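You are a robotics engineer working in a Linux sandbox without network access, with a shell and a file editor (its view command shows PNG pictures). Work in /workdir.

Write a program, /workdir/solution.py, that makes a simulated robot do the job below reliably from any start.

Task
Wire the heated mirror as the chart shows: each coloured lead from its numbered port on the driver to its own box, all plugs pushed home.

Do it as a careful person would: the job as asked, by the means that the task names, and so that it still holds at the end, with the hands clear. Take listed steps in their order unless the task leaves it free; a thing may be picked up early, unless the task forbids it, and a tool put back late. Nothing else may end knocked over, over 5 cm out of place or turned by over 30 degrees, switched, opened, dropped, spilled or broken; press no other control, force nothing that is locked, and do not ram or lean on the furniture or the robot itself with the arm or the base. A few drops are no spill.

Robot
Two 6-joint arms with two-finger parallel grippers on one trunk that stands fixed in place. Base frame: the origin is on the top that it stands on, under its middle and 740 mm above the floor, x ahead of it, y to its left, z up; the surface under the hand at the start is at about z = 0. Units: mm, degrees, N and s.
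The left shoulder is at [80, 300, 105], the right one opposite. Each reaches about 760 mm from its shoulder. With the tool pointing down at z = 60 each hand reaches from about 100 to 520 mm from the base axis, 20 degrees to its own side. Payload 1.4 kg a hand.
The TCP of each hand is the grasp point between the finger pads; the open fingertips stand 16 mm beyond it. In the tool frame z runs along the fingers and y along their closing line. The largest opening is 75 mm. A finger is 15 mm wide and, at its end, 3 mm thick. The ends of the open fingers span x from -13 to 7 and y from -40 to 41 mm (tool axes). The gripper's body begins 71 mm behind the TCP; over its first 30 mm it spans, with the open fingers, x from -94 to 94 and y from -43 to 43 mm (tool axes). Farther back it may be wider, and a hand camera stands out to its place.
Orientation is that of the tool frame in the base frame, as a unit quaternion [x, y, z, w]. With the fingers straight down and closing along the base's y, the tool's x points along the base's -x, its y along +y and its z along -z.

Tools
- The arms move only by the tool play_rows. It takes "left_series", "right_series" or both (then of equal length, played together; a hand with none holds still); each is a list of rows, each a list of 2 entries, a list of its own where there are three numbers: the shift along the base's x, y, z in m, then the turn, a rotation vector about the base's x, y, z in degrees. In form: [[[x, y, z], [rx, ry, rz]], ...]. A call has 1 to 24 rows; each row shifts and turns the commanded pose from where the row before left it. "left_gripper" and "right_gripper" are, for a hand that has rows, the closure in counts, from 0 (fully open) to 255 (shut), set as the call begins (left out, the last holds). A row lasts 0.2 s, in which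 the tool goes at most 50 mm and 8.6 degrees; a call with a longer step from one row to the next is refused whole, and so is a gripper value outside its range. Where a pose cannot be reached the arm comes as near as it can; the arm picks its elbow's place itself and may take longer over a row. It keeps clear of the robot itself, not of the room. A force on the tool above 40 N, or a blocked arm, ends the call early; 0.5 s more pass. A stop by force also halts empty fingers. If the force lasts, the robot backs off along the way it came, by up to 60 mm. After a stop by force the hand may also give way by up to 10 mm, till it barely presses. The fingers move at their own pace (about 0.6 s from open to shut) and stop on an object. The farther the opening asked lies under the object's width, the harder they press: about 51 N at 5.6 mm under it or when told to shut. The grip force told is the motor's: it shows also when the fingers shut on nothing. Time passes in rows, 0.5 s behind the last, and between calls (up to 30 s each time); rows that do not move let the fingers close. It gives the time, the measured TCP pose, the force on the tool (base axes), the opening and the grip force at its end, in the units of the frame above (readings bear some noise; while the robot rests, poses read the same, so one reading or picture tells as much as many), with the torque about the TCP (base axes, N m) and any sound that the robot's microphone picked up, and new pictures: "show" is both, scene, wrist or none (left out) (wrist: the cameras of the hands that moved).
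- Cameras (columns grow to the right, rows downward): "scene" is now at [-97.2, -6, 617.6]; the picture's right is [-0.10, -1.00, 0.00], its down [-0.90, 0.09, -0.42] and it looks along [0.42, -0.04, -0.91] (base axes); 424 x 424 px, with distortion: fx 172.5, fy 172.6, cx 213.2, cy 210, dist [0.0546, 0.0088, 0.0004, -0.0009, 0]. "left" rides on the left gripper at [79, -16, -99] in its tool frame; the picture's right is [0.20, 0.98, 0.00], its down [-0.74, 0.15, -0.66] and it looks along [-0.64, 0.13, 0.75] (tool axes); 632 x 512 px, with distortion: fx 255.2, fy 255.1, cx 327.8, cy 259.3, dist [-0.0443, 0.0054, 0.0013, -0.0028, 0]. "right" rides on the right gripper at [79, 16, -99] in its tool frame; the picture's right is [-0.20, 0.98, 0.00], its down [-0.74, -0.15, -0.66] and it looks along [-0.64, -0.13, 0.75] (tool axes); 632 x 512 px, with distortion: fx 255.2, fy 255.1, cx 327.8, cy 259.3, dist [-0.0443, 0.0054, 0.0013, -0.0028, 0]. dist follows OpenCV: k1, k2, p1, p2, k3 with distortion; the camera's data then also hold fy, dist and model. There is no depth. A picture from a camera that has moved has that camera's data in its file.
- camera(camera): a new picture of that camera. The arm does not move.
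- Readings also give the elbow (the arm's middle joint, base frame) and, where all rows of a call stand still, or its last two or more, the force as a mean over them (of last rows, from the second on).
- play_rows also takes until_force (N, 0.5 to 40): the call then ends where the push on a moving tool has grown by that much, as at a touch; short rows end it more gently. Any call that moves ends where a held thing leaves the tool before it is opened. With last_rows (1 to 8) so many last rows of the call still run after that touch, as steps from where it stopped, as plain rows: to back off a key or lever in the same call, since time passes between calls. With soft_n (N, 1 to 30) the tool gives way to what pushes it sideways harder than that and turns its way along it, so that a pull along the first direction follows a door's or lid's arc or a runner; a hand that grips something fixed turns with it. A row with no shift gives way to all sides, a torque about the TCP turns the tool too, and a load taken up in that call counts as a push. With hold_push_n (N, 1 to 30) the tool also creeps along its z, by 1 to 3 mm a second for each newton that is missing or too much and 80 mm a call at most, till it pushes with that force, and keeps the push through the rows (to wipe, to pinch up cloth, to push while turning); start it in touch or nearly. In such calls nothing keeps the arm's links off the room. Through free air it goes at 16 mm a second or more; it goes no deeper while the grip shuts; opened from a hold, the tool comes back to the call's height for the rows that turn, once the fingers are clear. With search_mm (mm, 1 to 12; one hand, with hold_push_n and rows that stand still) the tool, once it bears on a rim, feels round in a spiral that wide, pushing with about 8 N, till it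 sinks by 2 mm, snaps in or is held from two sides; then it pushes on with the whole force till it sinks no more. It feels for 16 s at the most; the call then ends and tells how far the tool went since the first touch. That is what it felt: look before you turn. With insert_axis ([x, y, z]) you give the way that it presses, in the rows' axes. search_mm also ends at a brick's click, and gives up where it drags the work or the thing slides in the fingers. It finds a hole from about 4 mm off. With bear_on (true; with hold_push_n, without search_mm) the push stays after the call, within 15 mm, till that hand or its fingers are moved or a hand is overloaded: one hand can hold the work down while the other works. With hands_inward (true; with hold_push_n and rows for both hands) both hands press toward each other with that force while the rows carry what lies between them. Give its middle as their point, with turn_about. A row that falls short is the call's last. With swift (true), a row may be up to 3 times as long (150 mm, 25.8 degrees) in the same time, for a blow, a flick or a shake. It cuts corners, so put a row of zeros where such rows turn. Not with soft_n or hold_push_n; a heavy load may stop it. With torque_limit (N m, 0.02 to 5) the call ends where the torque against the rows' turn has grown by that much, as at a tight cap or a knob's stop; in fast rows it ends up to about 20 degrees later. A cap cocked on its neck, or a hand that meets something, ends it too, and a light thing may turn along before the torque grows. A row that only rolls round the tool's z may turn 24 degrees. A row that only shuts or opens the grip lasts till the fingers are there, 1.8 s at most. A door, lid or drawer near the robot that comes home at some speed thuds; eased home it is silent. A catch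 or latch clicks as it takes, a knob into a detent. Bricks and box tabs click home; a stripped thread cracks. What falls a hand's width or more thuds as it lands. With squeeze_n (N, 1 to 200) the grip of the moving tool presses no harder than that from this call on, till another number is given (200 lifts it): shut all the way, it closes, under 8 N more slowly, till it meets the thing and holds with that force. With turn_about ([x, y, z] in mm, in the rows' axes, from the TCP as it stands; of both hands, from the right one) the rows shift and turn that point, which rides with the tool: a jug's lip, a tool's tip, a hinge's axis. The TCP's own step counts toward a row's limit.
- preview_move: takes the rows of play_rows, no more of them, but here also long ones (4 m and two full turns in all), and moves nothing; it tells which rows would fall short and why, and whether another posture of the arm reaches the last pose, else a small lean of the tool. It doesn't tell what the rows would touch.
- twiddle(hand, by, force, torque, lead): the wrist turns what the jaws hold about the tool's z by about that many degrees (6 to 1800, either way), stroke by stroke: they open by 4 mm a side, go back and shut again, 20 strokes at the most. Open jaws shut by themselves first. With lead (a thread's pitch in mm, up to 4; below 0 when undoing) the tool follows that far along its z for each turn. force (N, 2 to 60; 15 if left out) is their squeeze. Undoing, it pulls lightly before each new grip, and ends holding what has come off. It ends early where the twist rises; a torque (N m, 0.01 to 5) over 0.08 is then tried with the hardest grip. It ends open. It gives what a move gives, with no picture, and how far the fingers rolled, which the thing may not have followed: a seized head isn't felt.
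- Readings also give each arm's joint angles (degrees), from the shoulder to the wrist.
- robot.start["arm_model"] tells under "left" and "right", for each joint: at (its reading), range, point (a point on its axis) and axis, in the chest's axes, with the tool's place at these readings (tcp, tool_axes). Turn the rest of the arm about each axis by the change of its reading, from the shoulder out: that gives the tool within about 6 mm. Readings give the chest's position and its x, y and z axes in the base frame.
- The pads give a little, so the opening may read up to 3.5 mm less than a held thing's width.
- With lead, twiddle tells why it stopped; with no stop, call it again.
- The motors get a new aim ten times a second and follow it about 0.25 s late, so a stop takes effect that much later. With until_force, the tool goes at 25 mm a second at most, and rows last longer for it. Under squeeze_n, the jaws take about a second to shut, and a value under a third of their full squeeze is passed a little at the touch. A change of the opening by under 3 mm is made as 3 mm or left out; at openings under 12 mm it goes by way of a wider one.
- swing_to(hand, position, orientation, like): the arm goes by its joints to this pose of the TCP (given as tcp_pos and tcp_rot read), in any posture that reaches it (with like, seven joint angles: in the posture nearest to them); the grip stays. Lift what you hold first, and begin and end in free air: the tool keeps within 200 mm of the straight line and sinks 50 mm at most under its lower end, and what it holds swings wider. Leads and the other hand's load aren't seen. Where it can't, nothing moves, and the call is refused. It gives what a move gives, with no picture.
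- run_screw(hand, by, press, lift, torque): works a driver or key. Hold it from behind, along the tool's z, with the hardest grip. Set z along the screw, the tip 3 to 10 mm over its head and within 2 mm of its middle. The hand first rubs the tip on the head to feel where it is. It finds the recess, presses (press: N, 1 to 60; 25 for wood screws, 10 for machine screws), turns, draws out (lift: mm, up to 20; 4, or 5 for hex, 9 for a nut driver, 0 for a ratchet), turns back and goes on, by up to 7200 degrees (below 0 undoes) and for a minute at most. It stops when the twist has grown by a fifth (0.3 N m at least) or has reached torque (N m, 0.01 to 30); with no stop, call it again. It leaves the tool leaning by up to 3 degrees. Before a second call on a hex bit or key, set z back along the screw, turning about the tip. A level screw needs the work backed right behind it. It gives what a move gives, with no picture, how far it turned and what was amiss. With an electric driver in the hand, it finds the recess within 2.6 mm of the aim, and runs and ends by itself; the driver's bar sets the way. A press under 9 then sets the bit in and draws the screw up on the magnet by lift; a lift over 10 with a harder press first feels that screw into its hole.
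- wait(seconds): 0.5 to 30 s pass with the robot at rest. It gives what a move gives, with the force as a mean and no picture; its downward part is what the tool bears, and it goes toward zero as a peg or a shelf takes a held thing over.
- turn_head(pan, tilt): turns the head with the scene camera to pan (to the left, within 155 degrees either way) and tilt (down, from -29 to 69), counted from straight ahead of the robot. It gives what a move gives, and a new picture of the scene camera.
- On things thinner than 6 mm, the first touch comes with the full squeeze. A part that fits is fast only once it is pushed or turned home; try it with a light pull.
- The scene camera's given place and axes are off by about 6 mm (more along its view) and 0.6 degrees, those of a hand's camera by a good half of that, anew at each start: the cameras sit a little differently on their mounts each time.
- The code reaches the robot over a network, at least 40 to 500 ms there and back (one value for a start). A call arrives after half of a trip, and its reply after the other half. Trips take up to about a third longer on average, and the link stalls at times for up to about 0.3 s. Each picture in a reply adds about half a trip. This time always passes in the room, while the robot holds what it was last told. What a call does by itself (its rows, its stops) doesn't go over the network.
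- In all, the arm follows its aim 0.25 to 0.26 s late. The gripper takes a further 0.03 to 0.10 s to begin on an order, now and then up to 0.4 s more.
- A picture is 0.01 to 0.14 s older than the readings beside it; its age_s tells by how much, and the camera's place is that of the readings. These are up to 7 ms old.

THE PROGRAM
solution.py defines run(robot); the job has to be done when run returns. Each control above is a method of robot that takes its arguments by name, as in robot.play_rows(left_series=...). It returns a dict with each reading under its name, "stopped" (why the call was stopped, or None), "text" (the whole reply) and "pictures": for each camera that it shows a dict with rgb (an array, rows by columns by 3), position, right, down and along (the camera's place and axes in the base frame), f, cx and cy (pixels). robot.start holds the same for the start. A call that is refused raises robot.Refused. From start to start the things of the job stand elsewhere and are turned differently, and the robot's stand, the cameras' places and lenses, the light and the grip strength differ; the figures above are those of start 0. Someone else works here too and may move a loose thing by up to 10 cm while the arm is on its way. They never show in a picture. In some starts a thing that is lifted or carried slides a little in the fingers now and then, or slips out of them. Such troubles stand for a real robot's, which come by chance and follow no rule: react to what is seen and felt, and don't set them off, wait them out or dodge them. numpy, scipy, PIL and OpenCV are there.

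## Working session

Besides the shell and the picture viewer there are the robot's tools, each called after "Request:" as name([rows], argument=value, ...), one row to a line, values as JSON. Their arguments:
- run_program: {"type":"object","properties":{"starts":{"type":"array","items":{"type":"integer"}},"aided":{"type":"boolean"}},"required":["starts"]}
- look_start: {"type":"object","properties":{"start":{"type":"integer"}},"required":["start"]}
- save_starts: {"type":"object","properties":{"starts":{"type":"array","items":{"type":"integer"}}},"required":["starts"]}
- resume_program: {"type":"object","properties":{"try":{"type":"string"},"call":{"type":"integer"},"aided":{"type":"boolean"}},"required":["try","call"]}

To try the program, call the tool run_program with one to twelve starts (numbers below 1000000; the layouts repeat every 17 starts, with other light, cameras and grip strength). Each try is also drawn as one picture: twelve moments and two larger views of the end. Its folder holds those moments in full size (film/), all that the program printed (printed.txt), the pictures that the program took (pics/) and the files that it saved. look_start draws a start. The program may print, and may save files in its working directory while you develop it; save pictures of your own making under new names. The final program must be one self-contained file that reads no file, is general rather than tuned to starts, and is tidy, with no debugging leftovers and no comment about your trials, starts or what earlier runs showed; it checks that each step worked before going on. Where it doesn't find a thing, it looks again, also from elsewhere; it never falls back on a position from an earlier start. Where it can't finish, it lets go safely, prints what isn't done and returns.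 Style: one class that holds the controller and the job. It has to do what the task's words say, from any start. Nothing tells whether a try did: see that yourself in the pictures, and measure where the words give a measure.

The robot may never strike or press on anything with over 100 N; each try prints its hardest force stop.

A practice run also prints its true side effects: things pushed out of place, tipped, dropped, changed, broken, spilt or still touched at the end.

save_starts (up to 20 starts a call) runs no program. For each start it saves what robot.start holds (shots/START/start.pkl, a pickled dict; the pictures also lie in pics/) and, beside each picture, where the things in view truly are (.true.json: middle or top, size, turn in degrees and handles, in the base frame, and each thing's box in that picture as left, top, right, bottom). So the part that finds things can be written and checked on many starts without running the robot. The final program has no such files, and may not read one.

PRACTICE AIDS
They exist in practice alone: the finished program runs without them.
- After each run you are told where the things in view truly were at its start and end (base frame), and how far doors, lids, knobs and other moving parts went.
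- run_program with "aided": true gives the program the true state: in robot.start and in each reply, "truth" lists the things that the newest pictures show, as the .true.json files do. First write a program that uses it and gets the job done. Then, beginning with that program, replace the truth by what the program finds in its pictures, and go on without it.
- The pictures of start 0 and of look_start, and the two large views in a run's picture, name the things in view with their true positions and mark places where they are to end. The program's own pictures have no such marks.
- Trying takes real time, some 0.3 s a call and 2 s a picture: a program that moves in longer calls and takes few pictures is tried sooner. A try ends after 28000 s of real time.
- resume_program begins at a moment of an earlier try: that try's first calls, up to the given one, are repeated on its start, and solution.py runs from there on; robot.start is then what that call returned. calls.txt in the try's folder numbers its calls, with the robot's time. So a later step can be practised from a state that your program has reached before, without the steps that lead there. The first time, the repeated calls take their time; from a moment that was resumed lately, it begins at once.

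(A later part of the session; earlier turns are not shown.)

```bash
cd /workdir && sed -n 320,390p part_a.py
```

```text
def fit_outline(view, image, outline, pose, reaches, doubt, anchor=None):
    """Moves a thing's pose in the camera's frame till its outline lies on the image's edges.

    doubt is how far (three shifts, three turns, in the thing's axes) it may lie from anchor.
    Gives the pose, its covariance, the number of samples that fit and their share of those in view.
    """
    anchor = pose if anchor is None else anchor
    stiffness = 1 / np.r_[doubt[:3], np.radians(doubt[3:])] ** 2
    for reach in reaches:
        points, pixels, normals, weights = find_edges(view, image, outline, pose, reach)
        if len(points) < 6:
            return SimpleNamespace(pose=pose, covariance=np.diag(1 / stiffness), good=0.0, share=0.0)
        for _ in range(2):
            seen = moved(pose, points)
            miss = ((project(view, seen) - pixels) * normals).sum(1)
            scaled = normals * view.f / seen[:, 2:]
            pull = np.c_[scaled, -(scaled * seen[:, :2]).sum(1) / seen[:, 2]] @ pose[:3, :3]
            jacobian = np.c_[pull, np.cross(points, pull)]
            trust = weights / (1 + (miss / (0.5 * reach)) ** 2) ** 2 / (0.35 * reach) ** 2
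            off = inv(anchor) @ pose
            off = np.r_[off[:3, 3], cv2.Rodrigues(off[:3, :3])[0].ravel()]
            step = -np.linalg.solve(jacobian.T @ (jacobian * trust[:, None]) + np.diag(stiffness),
                                    jacobian.T @ (trust * miss) + stiffness * off)
            pose = pose @ frame(cv2.Rodrigues(step[3:])[0], step[:3])
    fitting = weights * np.exp(-0.5 * miss ** 2)
    return SimpleNamespace(pose=pose, covariance=inv(jacobian.T @ (jacobian * fitting[:, None]) + np.diag(stiffness)),
                           good=fitting.sum(), share=fitting.sum() / max(len(points), 12))


# ---------------------------------------------------------------- the gripper
# A finger in the tool's frame, with y counted outward from its pad.

FINGER_OUTLINE = np.array([(-29.8, 0.6, -15), (-17.1, -0.2, 0), (-7.4, 0, 11), (-4.3, 0, 14.1), (2.1, 0, 14.8),
                           (6.1, 2.5, 12.9), (6.4, 4.6, 0), (6.5, 6.8, -13), (6.9, 13.6, -30)])
FINGER_WAIST = [(-29, 0.2, -13), (-29, 7.5, -13), (10, 0.2, -13), (10, 7.5, -13)]
FINGER_PARTS = [np.array(FINGER_WAIST + [(-6, 0.2, 16.5), (-6, 3, 16.5), (6.5, 0.2, 16), (6.5, 3, 16)]),
                np.array(FINGER_WAIST + [(-50, 0.2, -60), (-50, 27, -60), (12, 0.2, -60), (12, 27, -60)])]
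GRIPPER_BODY = box_corners((-200, -46, -200), (12, 46, -64))
FINGERTIP = np.array([-1.0, 0.0, 16.0])


def gripper_solids(tool, gap):
    parts = [(part + [0, gap / 2, 0]) * [1, side, 1] for part in FINGER_PARTS for side in (1, -1)]
    return [ConvexHull(moved(tool, part)).equations for part in parts + [GRIPPER_BODY]]


def fit_fingers(view, guess, gap):
    """Fits the tool's pose in its camera's frame to the open fingers."""
    rows = []
    for side in (1, -1):
        points = (FINGER_OUTLINE + [0, gap / 2, 0]) * [1, side, 1]
        risings = [(-1, -side, 0.3)] * 3 + [(0, 0, 1)] + [(0, side, 0.2)] * 4
        for start, end, rising, count in zip(points, points[1:], risings, (10, 10, 5, 3, 3, 8, 6, 10)):
            rows += edge_samples(start, end, rising, 0, count)
    image, doubt = 0.7 * np.log(view.rgb.max(2) + 10), np.array([4, 4, 4, 0.35, 0.35, 0.35])
    fits = [fit_outline(view, image, np.array(rows), guess @ shifted(*offset), (9, 6, 4, 3, 2), doubt, guess)
            for offset in np.r_[np.zeros((1, 3)), 4 * np.eye(3), -4 * np.eye(3)]]
    return max(fits, key=lambda fit: fit.good)


# ---------------------------------------------------------------- the mirror

def mirror_markings():
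    """The pad's border and traces, the holes and the glass's rim. Channel 0 is brightness, 1 is orangeness."""
    near, far, half = PAD
    z, w = GLASS_Z, TRACE_WIDTH / 2
    rows = edge_samples((far, -half, z), (far, half, z), (-1, 0, 0), 0, 30)
    rows += edge_samples((near, -half, z), (near, half, z), (1, 0, 0), 0, 30)
    for side in (1, -1):
```

```bash
cd /workdir && sed -n 1,440p part_b.py
```

```text
# ---------------------------------------------------------------- planning

def grip_on(forward, tilt):
    """The tool in the frame of a plug that it holds, with the pin pointing away from the camera or toward it."""
    return (shifted(-4.5, 0, 2.2 - BODY[2]) @ turned(z=0 if forward else 180) @ turned(y=180 - tilt)
            @ shifted(*-FINGERTIP))


GRIPS = [SimpleNamespace(hand=hand, forward=forward, pose=grip_on(forward, tilt), cost=cost) for hand in SIDES
         for forward, tilt, cost in ((True, 20, 0.0), (False, 0, 0.1), (False, -20, 0.25), (False, 15, 0.2))]
# The corners of the slightly opened gripper, in the tool's frame.
GRIPPER_CORNERS = np.array([(x, side * y, z) for side in (1, -1) for back, front, y, z in (
    (-5, 3, 16, 16), (-17, 7, 19, 0), (-29, 8, 21, -13), (-40, 8, 28, -30), (-94, 94, 43, -71)) for x in (back, front)])
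# Poses on the glass in which a plug may be laid, and the cells of the map of what lies there.
SPOTS = np.array([flat_pose(x, y, GLASS_Z + BODY[2], heading) for x in range(-110, 11, 15)
                  for y in range(-150, 151, 15) for heading in range(0, 360, 12)])
CELL = 3.0
CELLS = np.dstack(np.broadcast_arrays(*np.ogrid[-180:180:CELL, -240:240:CELL], GLASS_Z + 2))
# Where on the glass the free hand may hold the mirror down, and how it may stand there.
BRACE_POINTS = np.array([(x, y, GLASS_Z) for x in range(-110, 51, 40) for y in range(-160, 161, 40)])
BRACE_STANCES = np.array([turned(y=-lean) @ turned(z=roll) @ turned(y=180) @ shifted(*-FINGERTIP)
                          for lean in (0, 15, 30) for roll in (0, -75, 75)])
PUSHES = (14, 19, 24, 29)
PIN_ROOT = (BODY[0] + 6, 0, 0)
# Where the pin aims beside and above the hole's middle, try after try. It sinks a little as it is pushed.
AIMS = ((0, 1.3), (0, 3.3), (0, -0.7), (1.8, 1.3), (-1.8, 1.3))


def seat_of(name):
    """The pose of a plug that is home in this socket, in the mirror's frame."""
    return socket_pose(name) @ shifted(-BODY[0] - 0.3)


def box_distance(points):
    outside = np.maximum(np.maximum(BOXES[:, 0] - points[..., None, :], points[..., None, :] - BOXES[:, 1]), 0)
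    return norm(outside, axis=-1).min((-2, -1))


def cell_distance(taken, points):
    """How near each set of points comes to the taken cells of the map."""
    distance = CELL * np.minimum(cv2.distanceTransform((~taken).astype(np.uint8), cv2.DIST_L2, 5), 100)
    index = np.clip(np.round((points - CELLS[0, 0])[..., :2] / CELL).astype(int), 0, np.array(taken.shape) - 1)
    return distance[index[..., 0], index[..., 1]].min(-1)


def shortfall(value, wanted):
    return np.maximum(wanted - value, 0)


def holding_force(push, touch=1.0):
    """The force with which the free hand keeps the mirror from sliding under a push: down and against it."""
    return (9 * touch + 0.55 * norm(push, axis=-1, keepdims=True)) * [0, 0, -1] - 0.42 * push


def winding_costs(joints, plugs, away):
    """For each grip and each count of turns of its wrist, a cost at those plugs' poses that do not have that count.

    A plug that is moved at one count never points back along its cord, so the cord gets no loop.
    """
    headings = away + wrapped(heading_of(plugs[:, :3, 0].T) - away)
    turns = joints[..., 0] + joints[..., 5] + [[0 if grip.forward else 180] for grip in GRIPS] - headings
    return 3.0 * (np.round(turns / 360)[:, None] != [[-1], [0], [1]])


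def rows_along(path):
    return [[((b[:3, 3] - a[:3, 3]) / 1000).tolist(), turn_of(b @ inv(a)).tolist()] for a, b in zip(path, path[1:])]


# ---------------------------------------------------------------- the job

OPEN, SHUT = 160, 255
TRAVEL_Z, CARRY_Z = 115.0, 84.0
CORD_LENGTH = 400.0
HELD_DOUBT = (3, 1, 3, 1, 5, 2)
REST = [[0, 0, 0], [0, 0, 0]]
OTHER = {'left': 'right', 'right': 'left'}


class Setback(Exception):
    """A step that did not work out."""


class MirrorWirer:
    def __init__(self, robot):
        self.robot = robot
        self.state = robot.start
        self.sounds = ''
        # Learnt as the job goes: how far each arm's six joints are off their readings; the mirror's x, y, heading.
        self.estimate = np.zeros(15)
        self.covariance = np.diag([2.0] * 12 + [15, 15, 3]) ** 2
        self.residual = {hand: np.eye(4) for hand in SIDES}
        self.tool_in_camera = {}
        self.held = None
        self.wiring = {}
        self.order = list(COLOURS)
        self.origins = {}
        self.last_seen = {}
        self.seated = {}
        self.failures = Counter()
        self.fumbles = Counter()
        self.cords = {colour: np.zeros(CELLS.shape[:2], bool) for colour in COLOURS}

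    # ---- readings and beliefs

    def call(self, name, **arguments):
        try:
            reply = getattr(self.robot, name)(**arguments)
        except self.robot.Refused as refusal:
            raise Setback(f'{name} was refused: {refusal}') from None
        if 'time' in reply:
            self.state = reply
        self.sounds += str(reply.get('heard') or '')
        return reply

    @property
    def mirror(self):
        return flat_pose(*self.estimate[12:14], 0, self.estimate[14])

    def offsets(self, hand, estimate=None):
        return (self.estimate if estimate is None else estimate)[slice(0, 6) if hand == 'left' else slice(6, 12)]

    def read_pose(self, hand):
        return frame(Rotation.from_quat(self.state[hand + '_tcp_rot']).as_matrix(), self.state[hand + '_tcp_pos'])

    def read_joints(self, hand):
        return joints_for(hand, self.read_pose(hand))

    def gap(self, hand):
        return self.state[hand + '_finger_gap']

    def tool(self, hand):
        """Where the tool is believed to be."""
        return tool_pose(hand, self.read_joints(hand) + self.offsets(hand)) @ self.residual[hand]

    def joints(self, hand, poses):
        """The joint readings at which the tool is believed to be at these poses."""
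        return joints_for(hand, poses @ inv(self.residual[hand])) - self.offsets(hand)

    def on_glass(self, point, margin=0.0):
        return (np.abs(moved(inv(self.mirror), (*point[:2], 0))[:2]) < np.add(GLASS_HALF, margin)).all()

    # ---- moving

    def route(self, hand, goals, pace):
        """Readings that take the tool through these poses: straight where they lie near, else by the joints."""
        path = [self.read_pose(hand)]
        for goal in goals:
            start, end = joints_for(hand, path[-1]), self.joints(hand, goal)
            if room_in(end).min() < -5:
                raise Setback(f'the {hand} arm cannot reach its goal')
            trial = tool_pose(hand, np.linspace(start, end, 9))
            count = 1 + int(8 * max(max(norm(b[:3, 3] - a[:3, 3]) / pace, norm(turn_of(b @ inv(a))) / 7)
                                    for a, b in zip(trial, trial[1:])))
            poses = tool_pose(hand, np.linspace(start, end, count + 1))
            line = np.linspace(path[-1][:3, 3], poses[-1, :3, 3], count + 1)
            straight = slice(0 if norm((line[-1] - line[0])[:2]) < 80 else 2, 3)
            poses[:, straight, 3] = line[:, straight]
            path += list(poses[1:])
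        return path

    def play(self, hand, rows, closure=None):
        options = {} if closure is None else {hand + '_gripper': closure}
        for first in range(0, len(rows), 24):
            if self.call('play_rows', **{hand + '_series': rows[first:first + 24]}, **options)['stopped']:
                raise Setback(f'the {hand} hand was stopped: {self.state["stopped"]}')

    def go(self, hand, *goals, pace=30.0, closure=None):
        path = self.route(hand, goals, pace)
        self.play(hand, rows_along(path), closure)
        if norm((self.read_pose(hand) - path[-1])[:3, 3]) > 35:
            raise Setback(f'the {hand} hand did not arrive')

    def within_reach(self, paths):
        """Whether the robot can follow these paths, given by hand, without coming too near itself."""
        reply = self.call('preview_move', **{hand + '_series': rows_along(path) for hand, path in paths.items()})
        return 'fall short' not in reply['text']

    def sketch(self, hand, goals):
        """A few readings along the route through these poses."""
        path = self.route(hand, goals, 30.0)
        return [path[index] for index in np.linspace(0, len(path) - 1, 18).astype(int)]

    def eased(self, hand, pose, height=0.0):
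        """The pose, at this height at least and leaning outward just as far as the arm needs to reach it."""
        heading = heading_of(pose[:3, 3] - arm_base(hand))
        poses = turned(z=heading) @ spun(1, -np.arange(0, 61, 3)) @ turned(z=-heading) @ pose
        poses[:, :3, 3] = (*pose[:2, 3], max(pose[2, 3], height))
        return poses[np.argmax(np.minimum(room_in(self.joints(hand, poses))[:, :5].min(1), 3))]

    def arch(self, hand, goal, height=TRAVEL_Z):
        """Up, across and down again."""
        return self.eased(hand, self.tool(hand), height), self.eased(hand, goal, height), self.eased(hand, goal)

    def travel(self, hand, goal, **options):
        self.park(OTHER[hand])
        self.go(hand, *self.arch(hand, goal), **options)

    def park(self, hand):
        goal = flat_pose(*arm_base(hand)[:2], 150, 75 * SIDES[hand]) @ shifted(250) @ turned(y=170)
        if norm(self.tool(hand)[:3, 3] - goal[:3, 3]) > 40:
            self.go(hand, *self.arch(hand, goal, CARRY_Z + 10), pace=40.0)

    def work_fingers(self, hand, closure):
        self.play(hand, [REST] * 3, closure)

    # ---- looking

    def picture(self, camera):
        return make_view(self.call('camera', camera=camera)['pictures'][camera])

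    def look(self, hand, spreads=(13,)):
        """A picture from the hand, with the camera's pose.

        The mirror is sought within each of the spreads in turn; where it is seen, the beliefs are corrected.
        """
        view, camera = self.picture(hand), self.tool_in_camera[hand] @ inv(self.tool(hand))
        view.blinds = [solid for side in SIDES for solid in gripper_solids(camera @ self.tool(side), self.gap(side))]
        view.registered = False
        for spread in spreads:
            view.fit = fit_mirror(view, camera @ self.mirror, spread)
            surprise = norm((inv(view.fit.pose) - inv(camera @ self.mirror))[:3] @ self.tool_in_camera[hand][:, 3])
            least = 0.52 if surprise < 3 else 0.66
            view.registered = view.fit.good > 50 + min(2 * surprise, 50) and view.fit.share > least
            if view.registered and view.fit.share > least + 0.08:
                break
        if view.registered:
            self.learn(hand, view.fit)
        view.camera = self.tool(hand) @ inv(self.tool_in_camera[hand])
        if view.registered:
            self.map_cords(view)
        return view

    def look_at_mirror(self, hand):
        """A picture that ought to show the mirror. If it does not, the head looks whether that has been moved."""
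        view, believed = self.look(hand, (13, 39)), (self.estimate.copy(), self.covariance.copy())
        if not view.registered and self.spot_mirror_in(self.head_view(0, 58)):
            view = self.look(hand, (39,))
            if not view.registered:
                self.estimate, self.covariance = believed
        return view

    def learn(self, hand, fit):
        """A Kalman step with the tool's pose as seen against the mirror."""
        seen, joints = inv(fit.pose) @ self.tool_in_camera[hand], self.read_joints(hand)

        def miss(estimate):
            mirror = flat_pose(*estimate[12:14], 0, estimate[14])
            expected = inv(mirror) @ tool_pose(hand, joints + self.offsets(hand, estimate))
            return np.r_[seen[:3, 3] - expected[:3, 3], turn_of(seen @ inv(expected))]

        error = miss(self.estimate)
        slopes = np.array([error - miss(self.estimate + step / 10) for step in np.eye(15)]).T * 10
        lever = np.block([[np.eye(3), np.cross(np.eye(3), seen[:3, 3]).T], [np.zeros((3, 3)), np.degrees(np.eye(3))]])
        sight_noise = 2 * lever @ fit.covariance @ lever.T
        noise = sight_noise + np.diag([1.5, 1.5, 1.5, 0.4, 0.4, 0.4]) ** 2
        if error @ inv(slopes @ self.covariance @ slopes.T + noise) @ error > 30:
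            self.covariance[12:, 12:] += np.diag([30, 30, 8]) ** 2
        weight = inv(slopes @ self.covariance @ slopes.T + noise)
        gain = self.covariance @ slopes.T @ weight
        self.estimate = self.estimate + gain @ error
        self.covariance += np.diag([0.02] * 12 + [0.2, 0.2, 0.05]) ** 2 - gain @ slopes @ self.covariance
        flaw = sight_noise @ weight @ error
        seen = frame((turned(*-flaw[3:]) @ seen)[:3, :3], seen[:3, 3] - flaw[:3])
        self.residual[hand] = inv(tool_pose(hand, joints + self.offsets(hand))) @ self.mirror @ seen

    def map_cords(self, view):
        """Notes which cells of the glass in view have a lead on them."""
        cells, pose = CELLS.reshape(-1, 3), inv(view.camera) @ self.mirror
        points, eye = moved(pose, cells), inv(pose)[:3, 3]
        pixels = project(view, points)
        seen = ((pixels > 2) & (pixels < np.array(view.rgb.shape[1::-1]) - 3)).all(1) & (points[:, 2] > 30)
        seen &= (norm(points, axis=1) < 2 * eye[2]) & ~hidden(view.blinds, points, np.zeros(3))
        for colour in COLOURS:
            if not (self.held and self.held.colour == colour):
                self.cords[colour].reshape(-1)[seen] = sample(colour_mask(view, colour), pixels)[seen] > 0.4

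    def overlook(self, point):
        """Looks down on a point of the table, with the hand that is out already if that is near enough."""
        on_glass = self.on_glass(point)
        point = 0.75 * point[:2] + 0.25 * self.mirror[:2, 3] if on_glass else point[:2]
        hand = min(SIDES, key=lambda hand: norm(point - arm_base(hand)[:2])
                   + 0.15 * norm(point - self.tool(hand)[:2, 3]))
        way = point - arm_base(hand)[:2]
        above = flat_pose(*arm_base(hand)[:2], 140, heading_of(way)) @ shifted(np.clip(norm(way), 190, 430))
        self.travel(hand, above @ turned(y=180), closure=OPEN)
        return self.look_at_mirror(hand) if on_glass else self.look(hand)

    def head_view(self, pan, tilt):
        return make_view(self.call('turn_head', pan=pan, tilt=tilt)['pictures']['scene'])

    def spot_mirror_in(self, scene):
        place, score = spot_mirror(scene)
        if score > 0.3:
            self.estimate[12:] = place
            self.covariance[12:, 12:] += np.diag([15, 15, 3]) ** 2
        return score > 0.3

    def scene_views(self):
        """Pictures from the head, turned another way each time, with the arms out of the way."""
        for hand in SIDES:
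            self.park(hand)
        for pan, tilt in ((0, 58), (20, 50), (-15, 50), (35, 62), (0, 40), (-35, 62), (10, 66), (30, 40)):
            yield self.head_view(pan, tilt)

    def find_mirror(self):
        """Spots the mirror from the head, then measures it, and where each camera sits, from the hands."""
        for scene in self.scene_views():
            if self.spot_mirror_in(scene) and all(self.calibrate(hand) for hand in SIDES):
                return scene
        raise Setback('the mirror was not found')

    def calibrate(self, hand):
        for x, y in ((-20, 50), (-50, 90), (10, 20)):
            point = moved(self.mirror, (x, SIDES[hand] * y, 130))
            self.travel(hand, flat_pose(*point, heading_of(point - arm_base(hand))) @ turned(y=180), closure=0)
            if hand not in self.tool_in_camera:
                view = self.picture(hand)
                fit = fit_fingers(view, inv(view.pose) @ self.read_pose(hand), self.gap(hand))
                if fit.share < 0.75:
                    continue
                self.tool_in_camera[hand] = fit.pose
            if self.look(hand, (39,)).registered:
                return True
        return False

    def find_wiring(self):
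        """Reads the chart till two pictures agree."""
        readings = []
        for scene in self.scene_views():
            reading = read_chart(scene)
            if reading and reading in readings:
                self.wiring = reading
                return
            readings.append(reading)
        raise Setback('the chart could not be read')

    # ---- finding plugs

    def grounds(self, view, pixel):
        """What may be under a plug at this pixel: a box, the glass, or a board or the wooden table."""
        high, low = (on_plane(view, view.camera, pixel, z + BODY[2])[0] for z in (BOX_TOP, GLASS_Z))
        boxes = [(BOX_TOP, 1.0)] if box_distance(moved(inv(self.mirror), [high])) < BODY[2] + 1 else []
        if self.on_glass(low, 6):
            return boxes + [(GLASS_Z, 0.5)]
        ring = sample(view.rgb, project(view, moved(inv(view.camera), low + 22 * np.roll(ROUND, -1, 1))), 1.0)
        return boxes + [(BOARD_Z * np.mean(ring[:, 0] < 1.3 * ring[:, 2]), 1.5)]

    def depth_in(self, view, colour, name):
        """How far short of home a plug of this colour sits in a socket; None if the picture shows none there."""
        seat = inv(view.camera) @ self.mirror @ seat_of(name)
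        fits = [fit_plug(view, colour, seat @ shifted(x) @ turned(x=roll), (3, 1, 1.5, 12, 5, 3))
                for x, roll in product((0, -6), (0, 20, -20))]
        fit = max(fits, key=lambda fit: fit.good)
        if fit.share < 0.5 or plug_likeness(view, colour, fit.pose, 1)[0] < 0.3:
            return None
        eye, nose = inv(seat)[:3, 3], moved(inv(seat) @ fit.pose, (BODY[0], 0, 0))
        nose += (eye - nose) * nose[2] / (nose[2] - eye[2])
        return BODY[0] - nose[0] if abs(nose[1]) < 3 else None

    def loose_in(self, view, colour):
        """The poses of the plugs of a colour in a picture that lie about or hang in a socket's mouth."""
        hanging, raised = [], []
        for name in self.wiring[colour]:
            depth = 0 if name in self.seated else self.depth_in(view, colour, name) if view.registered else None
            if depth is not None:
                raised.append(self.mirror @ seat_of(name) @ shifted(-depth))
                hanging += [] if name in self.seated else raised[-1:]
        lying = [plug.pose for plug in find_plugs(view, colour, self.grounds)]
        return hanging + [pose for pose in lying if not any(in_line(view, pose, other) for other in raised)]

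    def seek(self, colour):
        """Finds a loose plug: where it is expected, else where the head sees one, else anywhere round the mirror."""
        def places():
            if colour in self.last_seen:
                yield self.last_seen[colour]
            yield from spot_plugs(next(self.scene_views()), colour)[:4]
            for y, x in product((70, -70, 230, -230, 390, -390, 530, -530), (-90, 50)):
                yield moved(self.mirror, (x, y, 0))

        for place in places():
            found = [pose for pose in self.loose_in(self.overlook(place), colour) if norm(pose[:2, 3] - place[:2]) < 190]
            if found:
                return min(found, key=lambda pose: norm(pose[:2, 3] - self.mirror[:2, 3]))
        raise Setback(f'no loose {colour} plug was found')

    def follow(self, view, colour, expected, within):
        """A loose plug's pose from a close picture; None if it is no longer near where it is expected."""
        poses = self.loose_in(view, colour)
        ground = self.grounds(view, project(view, moved(inv(view.camera), expected[:3, 3])))[-1]
        tracked = fit_lying(view, colour, expected, *ground)
        if tracked.share > 0.55 and tracked.likeness > 0.1:
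            poses += [] if any(in_line(view, tracked.pose, pose) for pose in poses) else [tracked.pose]
        near = [pose for pose in poses if norm(pose[:2, 3] - expected[:2, 3]) < within]
        return min(near, key=lambda pose: norm(pose[:2, 3] - expected[:2, 3]), default=None)

    def socket_with(self, plug, colour):
        """The socket in which the pin of a plug at this pose sticks, if any."""
        for name in self.wiring[colour]:
            offset = (inv(self.mirror @ seat_of(name)) @ plug)[:3, 3]
            if offset[0] > 0.5 - PIN_LENGTH[colour] and norm(offset[1:]) < 6 and offset[0] < 6:
                return name
        return None

    # ---- planning

    def grip_cost(self, grip, plugs, play=0):
        """What it costs to have the grip on plugs lying like this, if they may yet turn by play degrees."""
        tools = plugs @ grip.pose
        room, base = room_in(self.joints(grip.hand, tools)), base_clearance(grip.hand, tools)
        clear = box_distance(points_of(inv(self.mirror) @ tools, GRIPPER_CORNERS))
        cost = (0.03 * shortfall(room[..., 5], 8 + play) + 0.03 * shortfall(room[..., :5].min(-1), 8)
                + 0.1 * shortfall(clear, 6) + 0.03 * shortfall(base, 25) + grip.cost)
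        return np.where((room.min(-1) > 2) & (clear > 0) & (base > -10), cost, np.inf)

    def braces(self, hand, name):
        """The poses in which a hand can hold the mirror against a push into this socket, and what they cost."""
        points, seat = moved(self.mirror, BRACE_POINTS), self.mirror @ seat_of(name)
        poses = spun(2, heading_of((points - arm_base(hand)).T))
        poses[:, :3, 3] = points
        poses = (poses[:, None] @ BRACE_STANCES).reshape(-1, 4, 4)
        joints = self.joints(hand, poses)
        aims = loaded(hand, joints, FINGERTIP, holding_force(PUSHES[-1] * seat[:3, 0]))
        corners = points_of(inv(self.mirror) @ poses, GRIPPER_CORNERS)
        tips = points_of(inv(self.mirror) @ poses, [FINGERTIP])
        lever = (seat_of(name)[:3, 3] - 0.75 * tips[:, 0]) @ seat_of(name)[:3, 1]
        cost = (0.6 * (lever / 160) ** 2 + 1 + poses[:, 2, 2]
                + 0.05 * shortfall(cell_distance(np.any(list(self.cords.values()), axis=0), tips), 15))
        usable = ((room_in(joints).min(1) > 5) & (room_in(aims).min(1) > 2) & (box_distance(corners) > 6)
                  & (base_clearance(hand, tool_pose(hand, np.array([joints, aims]))).min(0) > 10))
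        stages = np.array([self.joints(hand, shifted(z=CARRY_Z - 20) @ poses), joints, aims])
        return SimpleNamespace(poses=poses[usable], cost=cost[usable], balls=arm_balls(hand, stages[:, usable]))

    def brace_costs(self, braces, hand, joints, point, axis):
        """What each brace costs beside a hand that pushes from these joint angles."""
        own = arm_balls(hand, np.array([joints, joints, loaded(hand, joints, point, PUSHES[-1] * axis)]))
        apart = norm(braces.balls[:, :, :, None] - own[:, None, None], axis=-1) - BALL_RADII[:, None] - BALL_RADII
        return braces.cost + 0.02 * shortfall(apart.min((0, 2, 3)), 45) + 0.1 * shortfall(apart.min((0, 2, 3)), 18)
```

```bash
cd /workdir && sed -n 441,880p part_b.py
```

```text
    def firmest_push(self, hand, joints, point, axis):
        """The hardest push that the robot lets a hand aim for from these joint angles."""
        self.park(OTHER[hand])
        way = np.linspace(self.read_joints(hand), joints, 7)
        for force in range(PUSHES[-1], 19, -3):
            aims = loaded(hand, joints, point, np.outer((0.5, 0.75, 1), force * axis))
            if self.within_reach({hand: list(tool_pose(hand, np.r_[way, aims]))}):
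                return force
        return 0

    def endings(self, name):
        """For each grip, the cost of pushing a plug into this socket and the best lean round the pin."""
        braces = {hand: self.braces(hand, name) for hand in SIDES}
        leans = (0, 10, -10, 20, -20, 30, -30)
        costs = np.full((len(GRIPS), len(leans)), np.inf)
        for (row, grip), (column, lean) in product(enumerate(GRIPS), enumerate(leans)):
            seat, point = self.mirror @ seat_of(name) @ turned(x=lean), moved(inv(grip.pose), PIN_ROOT)
            tools = np.array([seat @ grip.pose, seat @ shifted(-35) @ grip.pose])
            joints = self.joints(grip.hand, tools)
            pushing = grip.hand, joints[0], point, seat[:3, 0]
            aims = loaded(grip.hand, joints[0], point, PUSHES[-1] * seat[:3, 0])
            room = min(room_in(joints).min() - 4, room_in(aims).min())
            base = base_clearance(grip.hand, np.array([*tools, tool_pose(grip.hand, aims)])).min()
            if room > 0 and base > -45:
                cost = (self.brace_costs(braces[OTHER[grip.hand]], *pushing).min(initial=np.inf) + 0.02 * abs(lean)
                        + 0.03 * shortfall(room, 10) + grip.cost + 0.5 * self.failures[name, row])
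                if base < 30 and cost < min(costs[row].min(), costs.min() + 1.5):
                    cost += 0.15 * (PUSHES[-1] - self.firmest_push(*pushing))
                elif base < 30:
                    cost += 2
                costs[row, column] = cost
        return costs.min(1), np.take(leans, costs.argmin(1))

    def spot_costs(self, colour):
        """How ill each spot suits a plug of this lead: too near boxes, cords or plugs, or askew to its own cord."""
        body = points_of(SPOTS, [(x, 0, 0) for x in (-30, -15, 0, 12, 24)])
        others = np.any([self.cords[other] for other in COLOURS if other != colour], axis=0)
        lanes = np.concatenate([moved(seat_of(name), [(x, 0, -14) for x in range(-45, 15, 15)])
                                for name in self.seated] + [np.full((1, 3), 1000.0)])
        apart = norm(body[:, :, None] - lanes, axis=3).min((1, 2))
        clear = np.minimum(box_distance(body), GLASS_HALF[0] + 8 + body[..., 0].min(1))
        cost = (0.08 * shortfall(cell_distance(others, body), 24) + 0.04 * shortfall(apart, 55)
                + 0.01 * shortfall(cell_distance(self.cords[colour], body), 16) + 0.03 * shortfall(clear, 40))
        trail = body[:, 0] - moved(inv(self.mirror), self.anchor(colour))
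        cost += 0.012 * shortfall(30, np.abs(wrapped(heading_of(trail.T) - heading_of(SPOTS[:, :, 0].T))))
        cost += 0.002 * shortfall(norm(trail, axis=1), 280)
        return np.where((clear > 18) & (apart > 22), cost, np.inf)

    def anchor(self, colour):
        """Where a lead's cord comes from: its plug that is home, else the bight that lay behind its first plug."""
        seats = [self.mirror @ seat_of(name) for name in self.wiring[colour] if name in self.seated]
        return moved(seats[0], (-30, 0, 0)) if seats else moved(self.origins[colour], (-160, 0, 0))

    def plan(self, colour, plug, name, endings, leans):
        """For each grip, the best next move of a loose plug: into its socket, or to a spot for another grip."""
        spots = self.mirror @ SPOTS
        poses = np.r_[spots, [plug, self.mirror @ seat_of(name)]]
        winding = winding_costs(np.array([self.joints(grip.hand, poses @ grip.pose) for grip in GRIPS]), poses,
                                heading_of(self.mirror[:3, 3] - self.anchor(colour)))
        laying, taking = (winding[..., :-2] + [[self.grip_cost(grip, spots, play)] for grip in GRIPS]
                          for play in (0, 25))
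        laying += self.spot_costs(colour)
        to_go = endings = endings[:, None] + winding[..., -1]
        for _ in range(3):
            onward = 0.9 + (taking + to_go[..., None]).min((0, 1))
            to_go = np.minimum(to_go, (laying + onward).min(-1))
        laying += onward
        laying[..., (norm((spots - plug)[:, :2, 3], axis=1) < 30) & (spots[:, :3, 0] @ plug[:3, 0] > 0.9)] = np.inf
        stuck, moves = self.socket_with(plug, colour), []
        for index, (grip, lean, count) in enumerate(zip(GRIPS, leans, winding[..., -2].argmin(1))):
            ending, costs = endings[index, count], laying[index, count]
            ends = bool(stuck) or ending <= costs.min()
            cost = (0 if stuck else self.grip_cost(grip, plug)) + (ending if ends else costs.min())
            moves.append(SimpleNamespace(index=index, hand=grip.hand, grip=turned(x=lean if stuck else 0) @ grip.pose,
                                         cost=cost + 0.7 * self.fumbles[index], ends=ends, lean=lean,
                                         spot=SPOTS[costs.argmin()]))
        return moves

    # ---- handling plugs

    def take(self, colour, plug, move):
        """Picks up a plug that the hand hovers over. False if it is no longer there."""
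        hand, on_glass = move.hand, self.on_glass(plug[:3, 3])
        spreads = (0, 13) if on_glass else ()
        self.go(hand, self.eased(hand, shifted(z=20) @ plug @ move.grip))
        plug = self.follow(self.look(hand, spreads), colour, plug, 12)
        if plug is None:
            return False
        for _ in range(3):
            self.go(hand, plug @ move.grip, pace=8.0)
            view = self.look(hand, spreads)
            fit = fit_plug(view, colour, inv(view.camera) @ plug, (3, 3, 0.1, 0.2, 0.2, 5))
            plug = unrolled(view.camera @ fit.pose) if fit.share > 0.6 else plug
            if (np.abs((inv(plug) @ self.tool(hand) - move.grip)[:3, 3]) < (1.8, 3.0, 1.8)).all():
                break
        self.work_fingers(hand, SHUT)
        if not 10.5 < self.gap(hand) < 22:
            self.release(hand)
            raise Setback(f'the fingers did not close on the {colour} plug')
        lay = inv(self.tool(hand)) @ plug
        pitch = np.degrees(np.arctan2(-lay[2, 0], lay[0, 0]))
        taken = shifted(lay[0, 3], 0, lay[2, 3]) @ turned(y=pitch) @ turned(x=180 if lay[0, 0] > 0 else 0)
        self.held = SimpleNamespace(hand=hand, colour=colour, move=move, taken=taken, pose=taken, sightings=[],
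                                    bias=None, secure=self.gap(hand) < 13.8)
        self.note_slip(self.look(hand, ()))
        if not self.on_glass(plug[:3, 3], 15):
            inward = self.mirror[:2, 3] - plug[:2, 3]
            self.go(hand, self.eased(hand, shifted(*12 * inward / norm(inward), 50) @ self.tool(hand)), pace=15.0)
        return True

    def fit_held(self, view):
        """The held plug's pose against the one in which it was taken; None if the picture does not show it."""
        held, camera = self.held, self.tool_in_camera[self.held.hand]
        fits = [fit_plug(view, held.colour, camera @ held.pose, HELD_DOUBT)]
        if fits[0].share < 0.55:
            fits += [fit_plug(view, held.colour, camera @ held.taken @ shifted(x, 0, z) @ turned(y=pitch), HELD_DOUBT)
                     for x, z, pitch in product((-6, 0, 6), (-4, 0, 4), (-20, 0, 20))]
        fit = max(fits, key=lambda fit: fit.good)
        return inv(camera @ held.taken) @ fit.pose if fit.share > 0.55 else None

    def note_slip(self, view):
        """Corrects where the plug sits in the fingers.

        A picture tells its distance and pitch less well than its direction, so of these only changes count.
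        """
        held, slip = self.held, self.fit_held(view)
        if slip is None:
            return
        sight = inv(self.tool_in_camera[held.hand] @ held.taken)[:3, 3]
        sight /= norm(sight)
        sighting = np.r_[slip[:3, 3], turn_of(slip)[1]]
        if held.bias is None:
            held.bias = np.r_[sight * np.clip(sight @ slip[:3, 3], -2, 6), np.clip(sighting[3], -4, 4)]
        held.sightings = [earlier for earlier in held.sightings
                          if norm(np.cross(earlier[:3] - sighting[:3], sight)) < 0.6] + [sighting]
        *shift, pitch = np.median(held.sightings, axis=0) - held.bias
        held.pose = held.taken @ shifted(*shift) @ turned(y=pitch)
        tips = moved(inv(held.pose), FINGERTIP)
        held.secure = -12 < tips[0] < 2 and tips[2] < 0 and abs(pitch) < 12 and self.gap(held.hand) < 13.8

    def watch(self, spreads=None):
        """Looks at the mirror and the held plug. Tells whether the mirror was seen."""
        hand = self.held.hand
        if self.gap(hand) < 10.5:
            raise Setback(f'the {self.held.colour} plug slipped out')
        view = self.look(hand, spreads) if spreads else self.look_at_mirror(hand)
        self.note_slip(view)
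        return view.registered

    def held_plug(self):
        return self.tool(self.held.hand) @ self.held.pose

    def holding(self, pose):
        """The tool's pose that puts the held plug at this pose in the mirror's frame."""
        return self.mirror @ pose @ inv(self.held.pose)

    def slide(self, distance, pace):
        """Moves the held plug along its pin."""
        self.go(self.held.hand, self.held_plug() @ shifted(distance) @ inv(self.held.pose), pace=pace)

    def release(self, hand):
        if self.held:
            self.last_seen[self.held.colour] = self.held_plug()[:3, 3]
        self.held = None
        self.work_fingers(hand, OPEN)
        self.park(OTHER[hand])
        self.go(hand, self.eased(hand, self.tool(hand) @ shifted(z=-55)), pace=20.0)

    def carry(self, goal):
        """Carries the held plug to a pose over the mirror: low, between the boxes and from behind.

        So the cord trails on the glass and does not come to hang before the sockets.
        """
        hand, base = self.held.hand, arm_base(self.held.hand)
        self.park(OTHER[hand])
        first, last = self.eased(hand, self.tool(hand), CARRY_Z), self.eased(hand, self.holding(goal))
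        start = moved(inv(self.mirror), first[:3, 3])
        points = [start] + [(0, np.copysign(y, start[1]), CARRY_Z) for y in (210, 110) if abs(start[1]) > y + 25]
        points = moved(self.mirror, points + [(*np.clip(moved(goal, (-50, 0, 0))[:2], (-60, -100), (0, 100)), CARRY_Z)])
        lengths = np.cumsum(norm(np.diff(points, axis=0), axis=1))
        joints, way = joints_for(hand, np.array([first, last])), [first]
        for point, share in zip(points[1:], lengths / lengths[-1]):
            pose = tool_pose(hand, (1 - share) * joints[0] + share * joints[1])
            pose = turned(z=heading_of(point - base) - heading_of(pose[:3, 3] - base)) @ pose
            way.append(self.eased(hand, frame(pose[:3, :3], point)))
        free = (room_in(self.joints(hand, np.array(way))).min() > -5
                and self.within_reach({hand: self.sketch(hand, way + [last])}))
        self.go(hand, *(way + [last] if free else self.arch(hand, last)), pace=22.0)

    def lay(self):
        """Lays the held plug on the glass, coming in along its pin so that the cord trails."""
        hand, spot = self.held.hand, self.held.move.spot
        self.carry(spot @ shifted(-20, 0, 50))
        self.watch()
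        self.go(hand, self.holding(spot @ shifted(-12, 0, 10)), pace=15.0)
        self.watch((0, 13))
        self.go(hand, self.holding(spot @ shifted(z=0.3)), pace=5.0)
        self.release(hand)

    def put_down(self):
        """Lets go of the held plug where it is if its pin sticks in a socket, else on the glass."""
        if self.gap(self.held.hand) < 10.5 or self.socket_with(self.held_plug(), self.held.colour):
            self.release(self.held.hand)
        else:
            self.park(OTHER[self.held.hand])
            if box_distance(moved(inv(self.mirror) @ self.held_plug(), [PIN_ROOT])) < 10:
                self.slide(-10, 6.0)
            self.lay()

    # ---- plugging in

    def tip_before(self, seat):
        """Where the held pin's tip is, counted from the mouth of the socket with this seat."""
        return moved(inv(self.mirror @ seat) @ self.held_plug(), (BODY[0] + PIN_LENGTH[self.held.colour], 0, 0)) \
            - (BODY[0], 0, 0)

    def line_up(self, seat):
        """Brings the pin's tip up to the hole along its axis. The joints stick and slip, so it looks at each step."""
        hand, axes = self.held.hand, (self.mirror @ seat)[:3, :3]
        tip, lead = self.tip_before(seat), np.zeros(3)
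        for step in range(10):
            away = max(2.0, -0.45 * tip[0]) if norm(tip[1:]) < 2.5 or tip[0] < -5 else 5.0
            self.go(hand, shifted(*axes @ ((-away, 0, 0) - tip)) @ self.tool(hand), pace=4.0)
            seen, tip = self.watch((0, 13)), self.tip_before(seat)
            lead += (-away, 0, 0) - tip
            if not self.held.secure or norm(lead) > 18:
                return False
            if seen and tip[0] > -4 and norm(tip[1:]) < 0.7 + 0.1 * step:
                return True
        return False

    def push_paths(self, force, shares, touches, bracing):
        """The aims of both hands while one pushes along the pin and the other, from these joints, holds against it.

        The aims lead the soft arms by just so much that the wrists stay as they are.
        """
        hand, point = self.held.hand, moved(self.held.pose, PIN_ROOT)
        pushes = np.outer(shares, force * (self.read_pose(hand) @ self.held.pose)[:3, 0])
        pushing = tool_pose(hand, loaded(hand, self.read_joints(hand), point, pushes))
        pushing[:, :3, 3] += 6 * pushes / force
        holding = loaded(OTHER[hand], bracing, FINGERTIP, holding_force(pushes, np.array(touches)[:, None]))
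        return {hand: list(pushing), OTHER[hand]: list(tool_pose(OTHER[hand], holding))}

    def brace(self, name):
        """Sets the free hand's shut fingers on the glass where they can hold the mirror against the push."""
        hand, other = self.held.hand, OTHER[self.held.hand]
        braces = self.braces(other, name)
        costs = self.brace_costs(braces, hand, self.read_joints(hand), moved(self.held.pose, PIN_ROOT),
                                 self.held_plug()[:3, 0])
        for (margin, force), index in product(((12, 28), (4, 28), (4, 22)), np.argsort(costs)[:15]):
            pose = inv(self.mirror) @ braces.poses[index]
            way = self.arch(other, self.mirror @ shifted(z=25) @ pose, CARRY_Z + 10)
            toward = (self.tool(hand) - braces.poses[index])[:2, 3]
            path = [shifted(*share * margin * toward / norm(toward)) @ step for share, step
                    in zip(np.minimum(np.arange(18) / 4, 1), self.sketch(other, (*way, self.mirror @ pose)))]
            loads = self.push_paths(force, (0.25, 0.5, 0.75, 1), (1, 1, 1, 1), joints_for(other, path[-1]))
            if self.within_reach({hand: [self.read_pose(hand)] * len(path) + loads[hand], other: path + loads[other]}):
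                self.go(other, *way, closure=SHUT)
                self.look(other)
                self.go(other, self.mirror @ shifted(z=-3) @ pose, pace=7.0)
                return
        raise Setback('the free hand cannot hold the mirror')

    def push(self, force):
        """One firm push along the pin, as near to this force as the arms have room for, let up again at once."""
        shares = np.interp(range(25), (2, 11, 13, 22), (0, 1, 1, 0))
        touches = np.interp(range(25), (0, 2, 22, 24), (0, 1, 1, 0))
        for less in range(8):
            paths = self.push_paths(force - less, shares, touches, self.read_joints(OTHER[self.held.hand]))
            if self.within_reach(paths):
                self.call('play_rows', **{hand + '_series': rows_along(path) for hand, path in paths.items()})
                return
        raise Setback('the arms have no room to push')

    def drive_home(self, seat):
        """Pushes ever harder till the plug snaps home. Gives up if the pin has missed the hole."""
        for force in PUSHES:
            if 'snap' not in self.sounds:
                self.push(force)
            if 'snap' in self.sounds:
                return True
            self.watch((13, 39))
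            if self.tip_before(seat)[0] < 2.5 or not self.held.secure:
                return False
        return self.tip_before(seat)[0] > PIN_LENGTH[self.held.colour] - 1.5

    def insert(self, name):
        """Takes the held plug to its socket and pushes it home. If that fails, it is still held."""
        held, braced = self.held, False
        lean = turned(x=held.move.lean)
        stuck = self.socket_with(self.held_plug(), held.colour)
        if not stuck:
            before = seat_of(name) @ shifted(-PIN_LENGTH[held.colour] - 22, *AIMS[0]) @ lean
            self.carry(shifted(z=40) @ before)
            if not (self.watch() and held.secure):
                return False
            for distance in (0, 9):
                self.go(held.hand, self.holding(before @ shifted(distance)), pace=12.0)
                self.watch((0, 13))
        for aim in AIMS:
            seat = seat_of(name) @ shifted(0, *aim) @ lean
            if not (stuck or self.line_up(seat)):
                break
            self.sounds = ''
            self.slide(2 if stuck else 8, 2.0)
            if not braced:
                self.brace(name)
                braced = True
            if self.drive_home(seat):
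                return True
            self.slide(-self.tip_before(seat)[0] - 10, 4.0)
            self.watch((0, 13))
            stuck = self.socket_with(self.held_plug(), held.colour)
            if stuck or not held.secure:
                break
        return False

    # ---- the job itself

    def approach(self, colour, plug, name):
        """Hovers over a loose plug with the grip that suits it best. Gives the plug's pose and the move, or None."""
        endings = self.endings(name)
        move = min(self.plan(colour, plug, name, *endings), key=lambda move: move.cost)
        for _ in range(3):
            if np.isinf(move.cost):
                raise Setback(f'no hand can take the {colour} plug where it lies')
            self.fumbles[move.index] += 1
            self.travel(move.hand, shifted(z=60) @ plug @ move.grip, closure=OPEN)
            view = self.look_at_mirror(move.hand) if self.on_glass(plug[:3, 3]) else self.look(move.hand, ())
            expected, plug = plug, self.follow(view, colour, plug, 40)
            if plug is None:
                break
            self.fumbles[move.index] -= 1
            moves = self.plan(colour, plug, name, *endings)
            move, best = moves[move.index], min(moves, key=lambda move: move.cost)
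            if move.cost < best.cost + 0.5 and expected[:3, 0] @ plug[:3, 0] > 0.8:
                return plug, move
            move = best
        return None, None

    def advance(self, colour, name):
        """Moves a loose plug of a lead a step on: into its socket, or to where a better grip can take it."""
        plug = self.seek(colour)
        self.origins.setdefault(colour, plug)
        self.last_seen[colour] = plug[:3, 3]
        name = self.socket_with(plug, colour) or name
        plug, move = self.approach(colour, plug, name)
        if plug is None:
            return
        self.fumbles[move.index] += 1
        if not self.take(colour, plug, move):
            return
        self.fumbles.clear()
        self.failures[name, move.index] += move.ends
        if move.ends and self.held.secure and self.insert(name):
            self.seated[name] = colour
            self.held = None
            self.expect_other_end(colour, name)
            self.release(move.hand)
        else:
            self.put_down()

    def expect_other_end(self, colour, name):
        """The lead's other plug has stayed where the lead lay, or has been drawn along as far as the cord needs."""
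        tail = moved(self.mirror @ seat_of(name), (-50, 0, 0))
        way = self.origins[colour][:3, 3] - tail
        self.last_seen[colour] = tail + way * min(1.0, (CORD_LENGTH - 20) / norm(way))

    def recover(self):
        """Puts down what is held and takes both hands away, as far as each of these steps is possible."""
        for step in (lambda: self.held and self.put_down(), lambda: self.held and self.release(self.held.hand),
                     lambda: self.park('left'), lambda: self.park('right'), lambda: self.park('left')):
            try:
                step()
            except Setback as setback:
                print(f'Setback: {setback}')

    def wire(self, colour):
        """Plugs in a lead: first at its box, which draws the cord across the mirror, then at the driver."""
        setbacks = 0
        for _ in range(20):
            names = [name for name in reversed(self.wiring[colour]) if name not in self.seated]
            if not names or setbacks > 5:
                return
            try:
                self.advance(colour, names[0])
            except Setback as setback:
                print(f'Setback: {setback}')
                setbacks += 1
                self.recover()

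    def looks_home(self, name):
        """Whether the plug in this socket is home, as seen from one place or another."""
        sightings = 0
        for offset in ((0, 0, 0), (-45, 25, 0), (-45, -25, 0)):
            view = self.overlook(moved(self.mirror @ seat_of(name), offset))
            depth = self.depth_in(view, self.seated[name], name) if view.registered else None
            if depth is not None and depth < 3.5:
                return True
            sightings += view.registered
        return not sightings

    def inspect(self):
        """Looks at each plug that was pushed home. One that is no longer so counts as loose again."""
        for name in sorted(self.seated, key=lambda name: SOCKETS[name][1]):
            if not self.looks_home(name):
                self.last_seen[self.seated.pop(name)] = (self.mirror @ seat_of(name))[:3, 3]

    def survey(self):
        self.find_wiring()
        scene = self.find_mirror()
        self.last_seen = {colour: place for colour in COLOURS for place in spot_plugs(scene, colour)[:1]}
        self.order.sort(key=lambda colour: norm(self.last_seen.get(colour, np.full(2, 2000))[:2] - self.mirror[:2, 3]))

    def work(self):
        for _ in range(3):
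            for colour in self.order:
                self.wire(colour)
            self.inspect()
            if len(self.seated) == len(SOCKETS):
                return

    def run(self):
        try:
            self.survey()
            self.work()
        except Setback as setback:
            print(f'Given up: {setback}')
        self.recover()
        missing = [name for name in SOCKETS if name not in self.seated]
        print(f'Not done: no plug is home in {", ".join(missing)}.' if missing else 'All plugs are home.')
```

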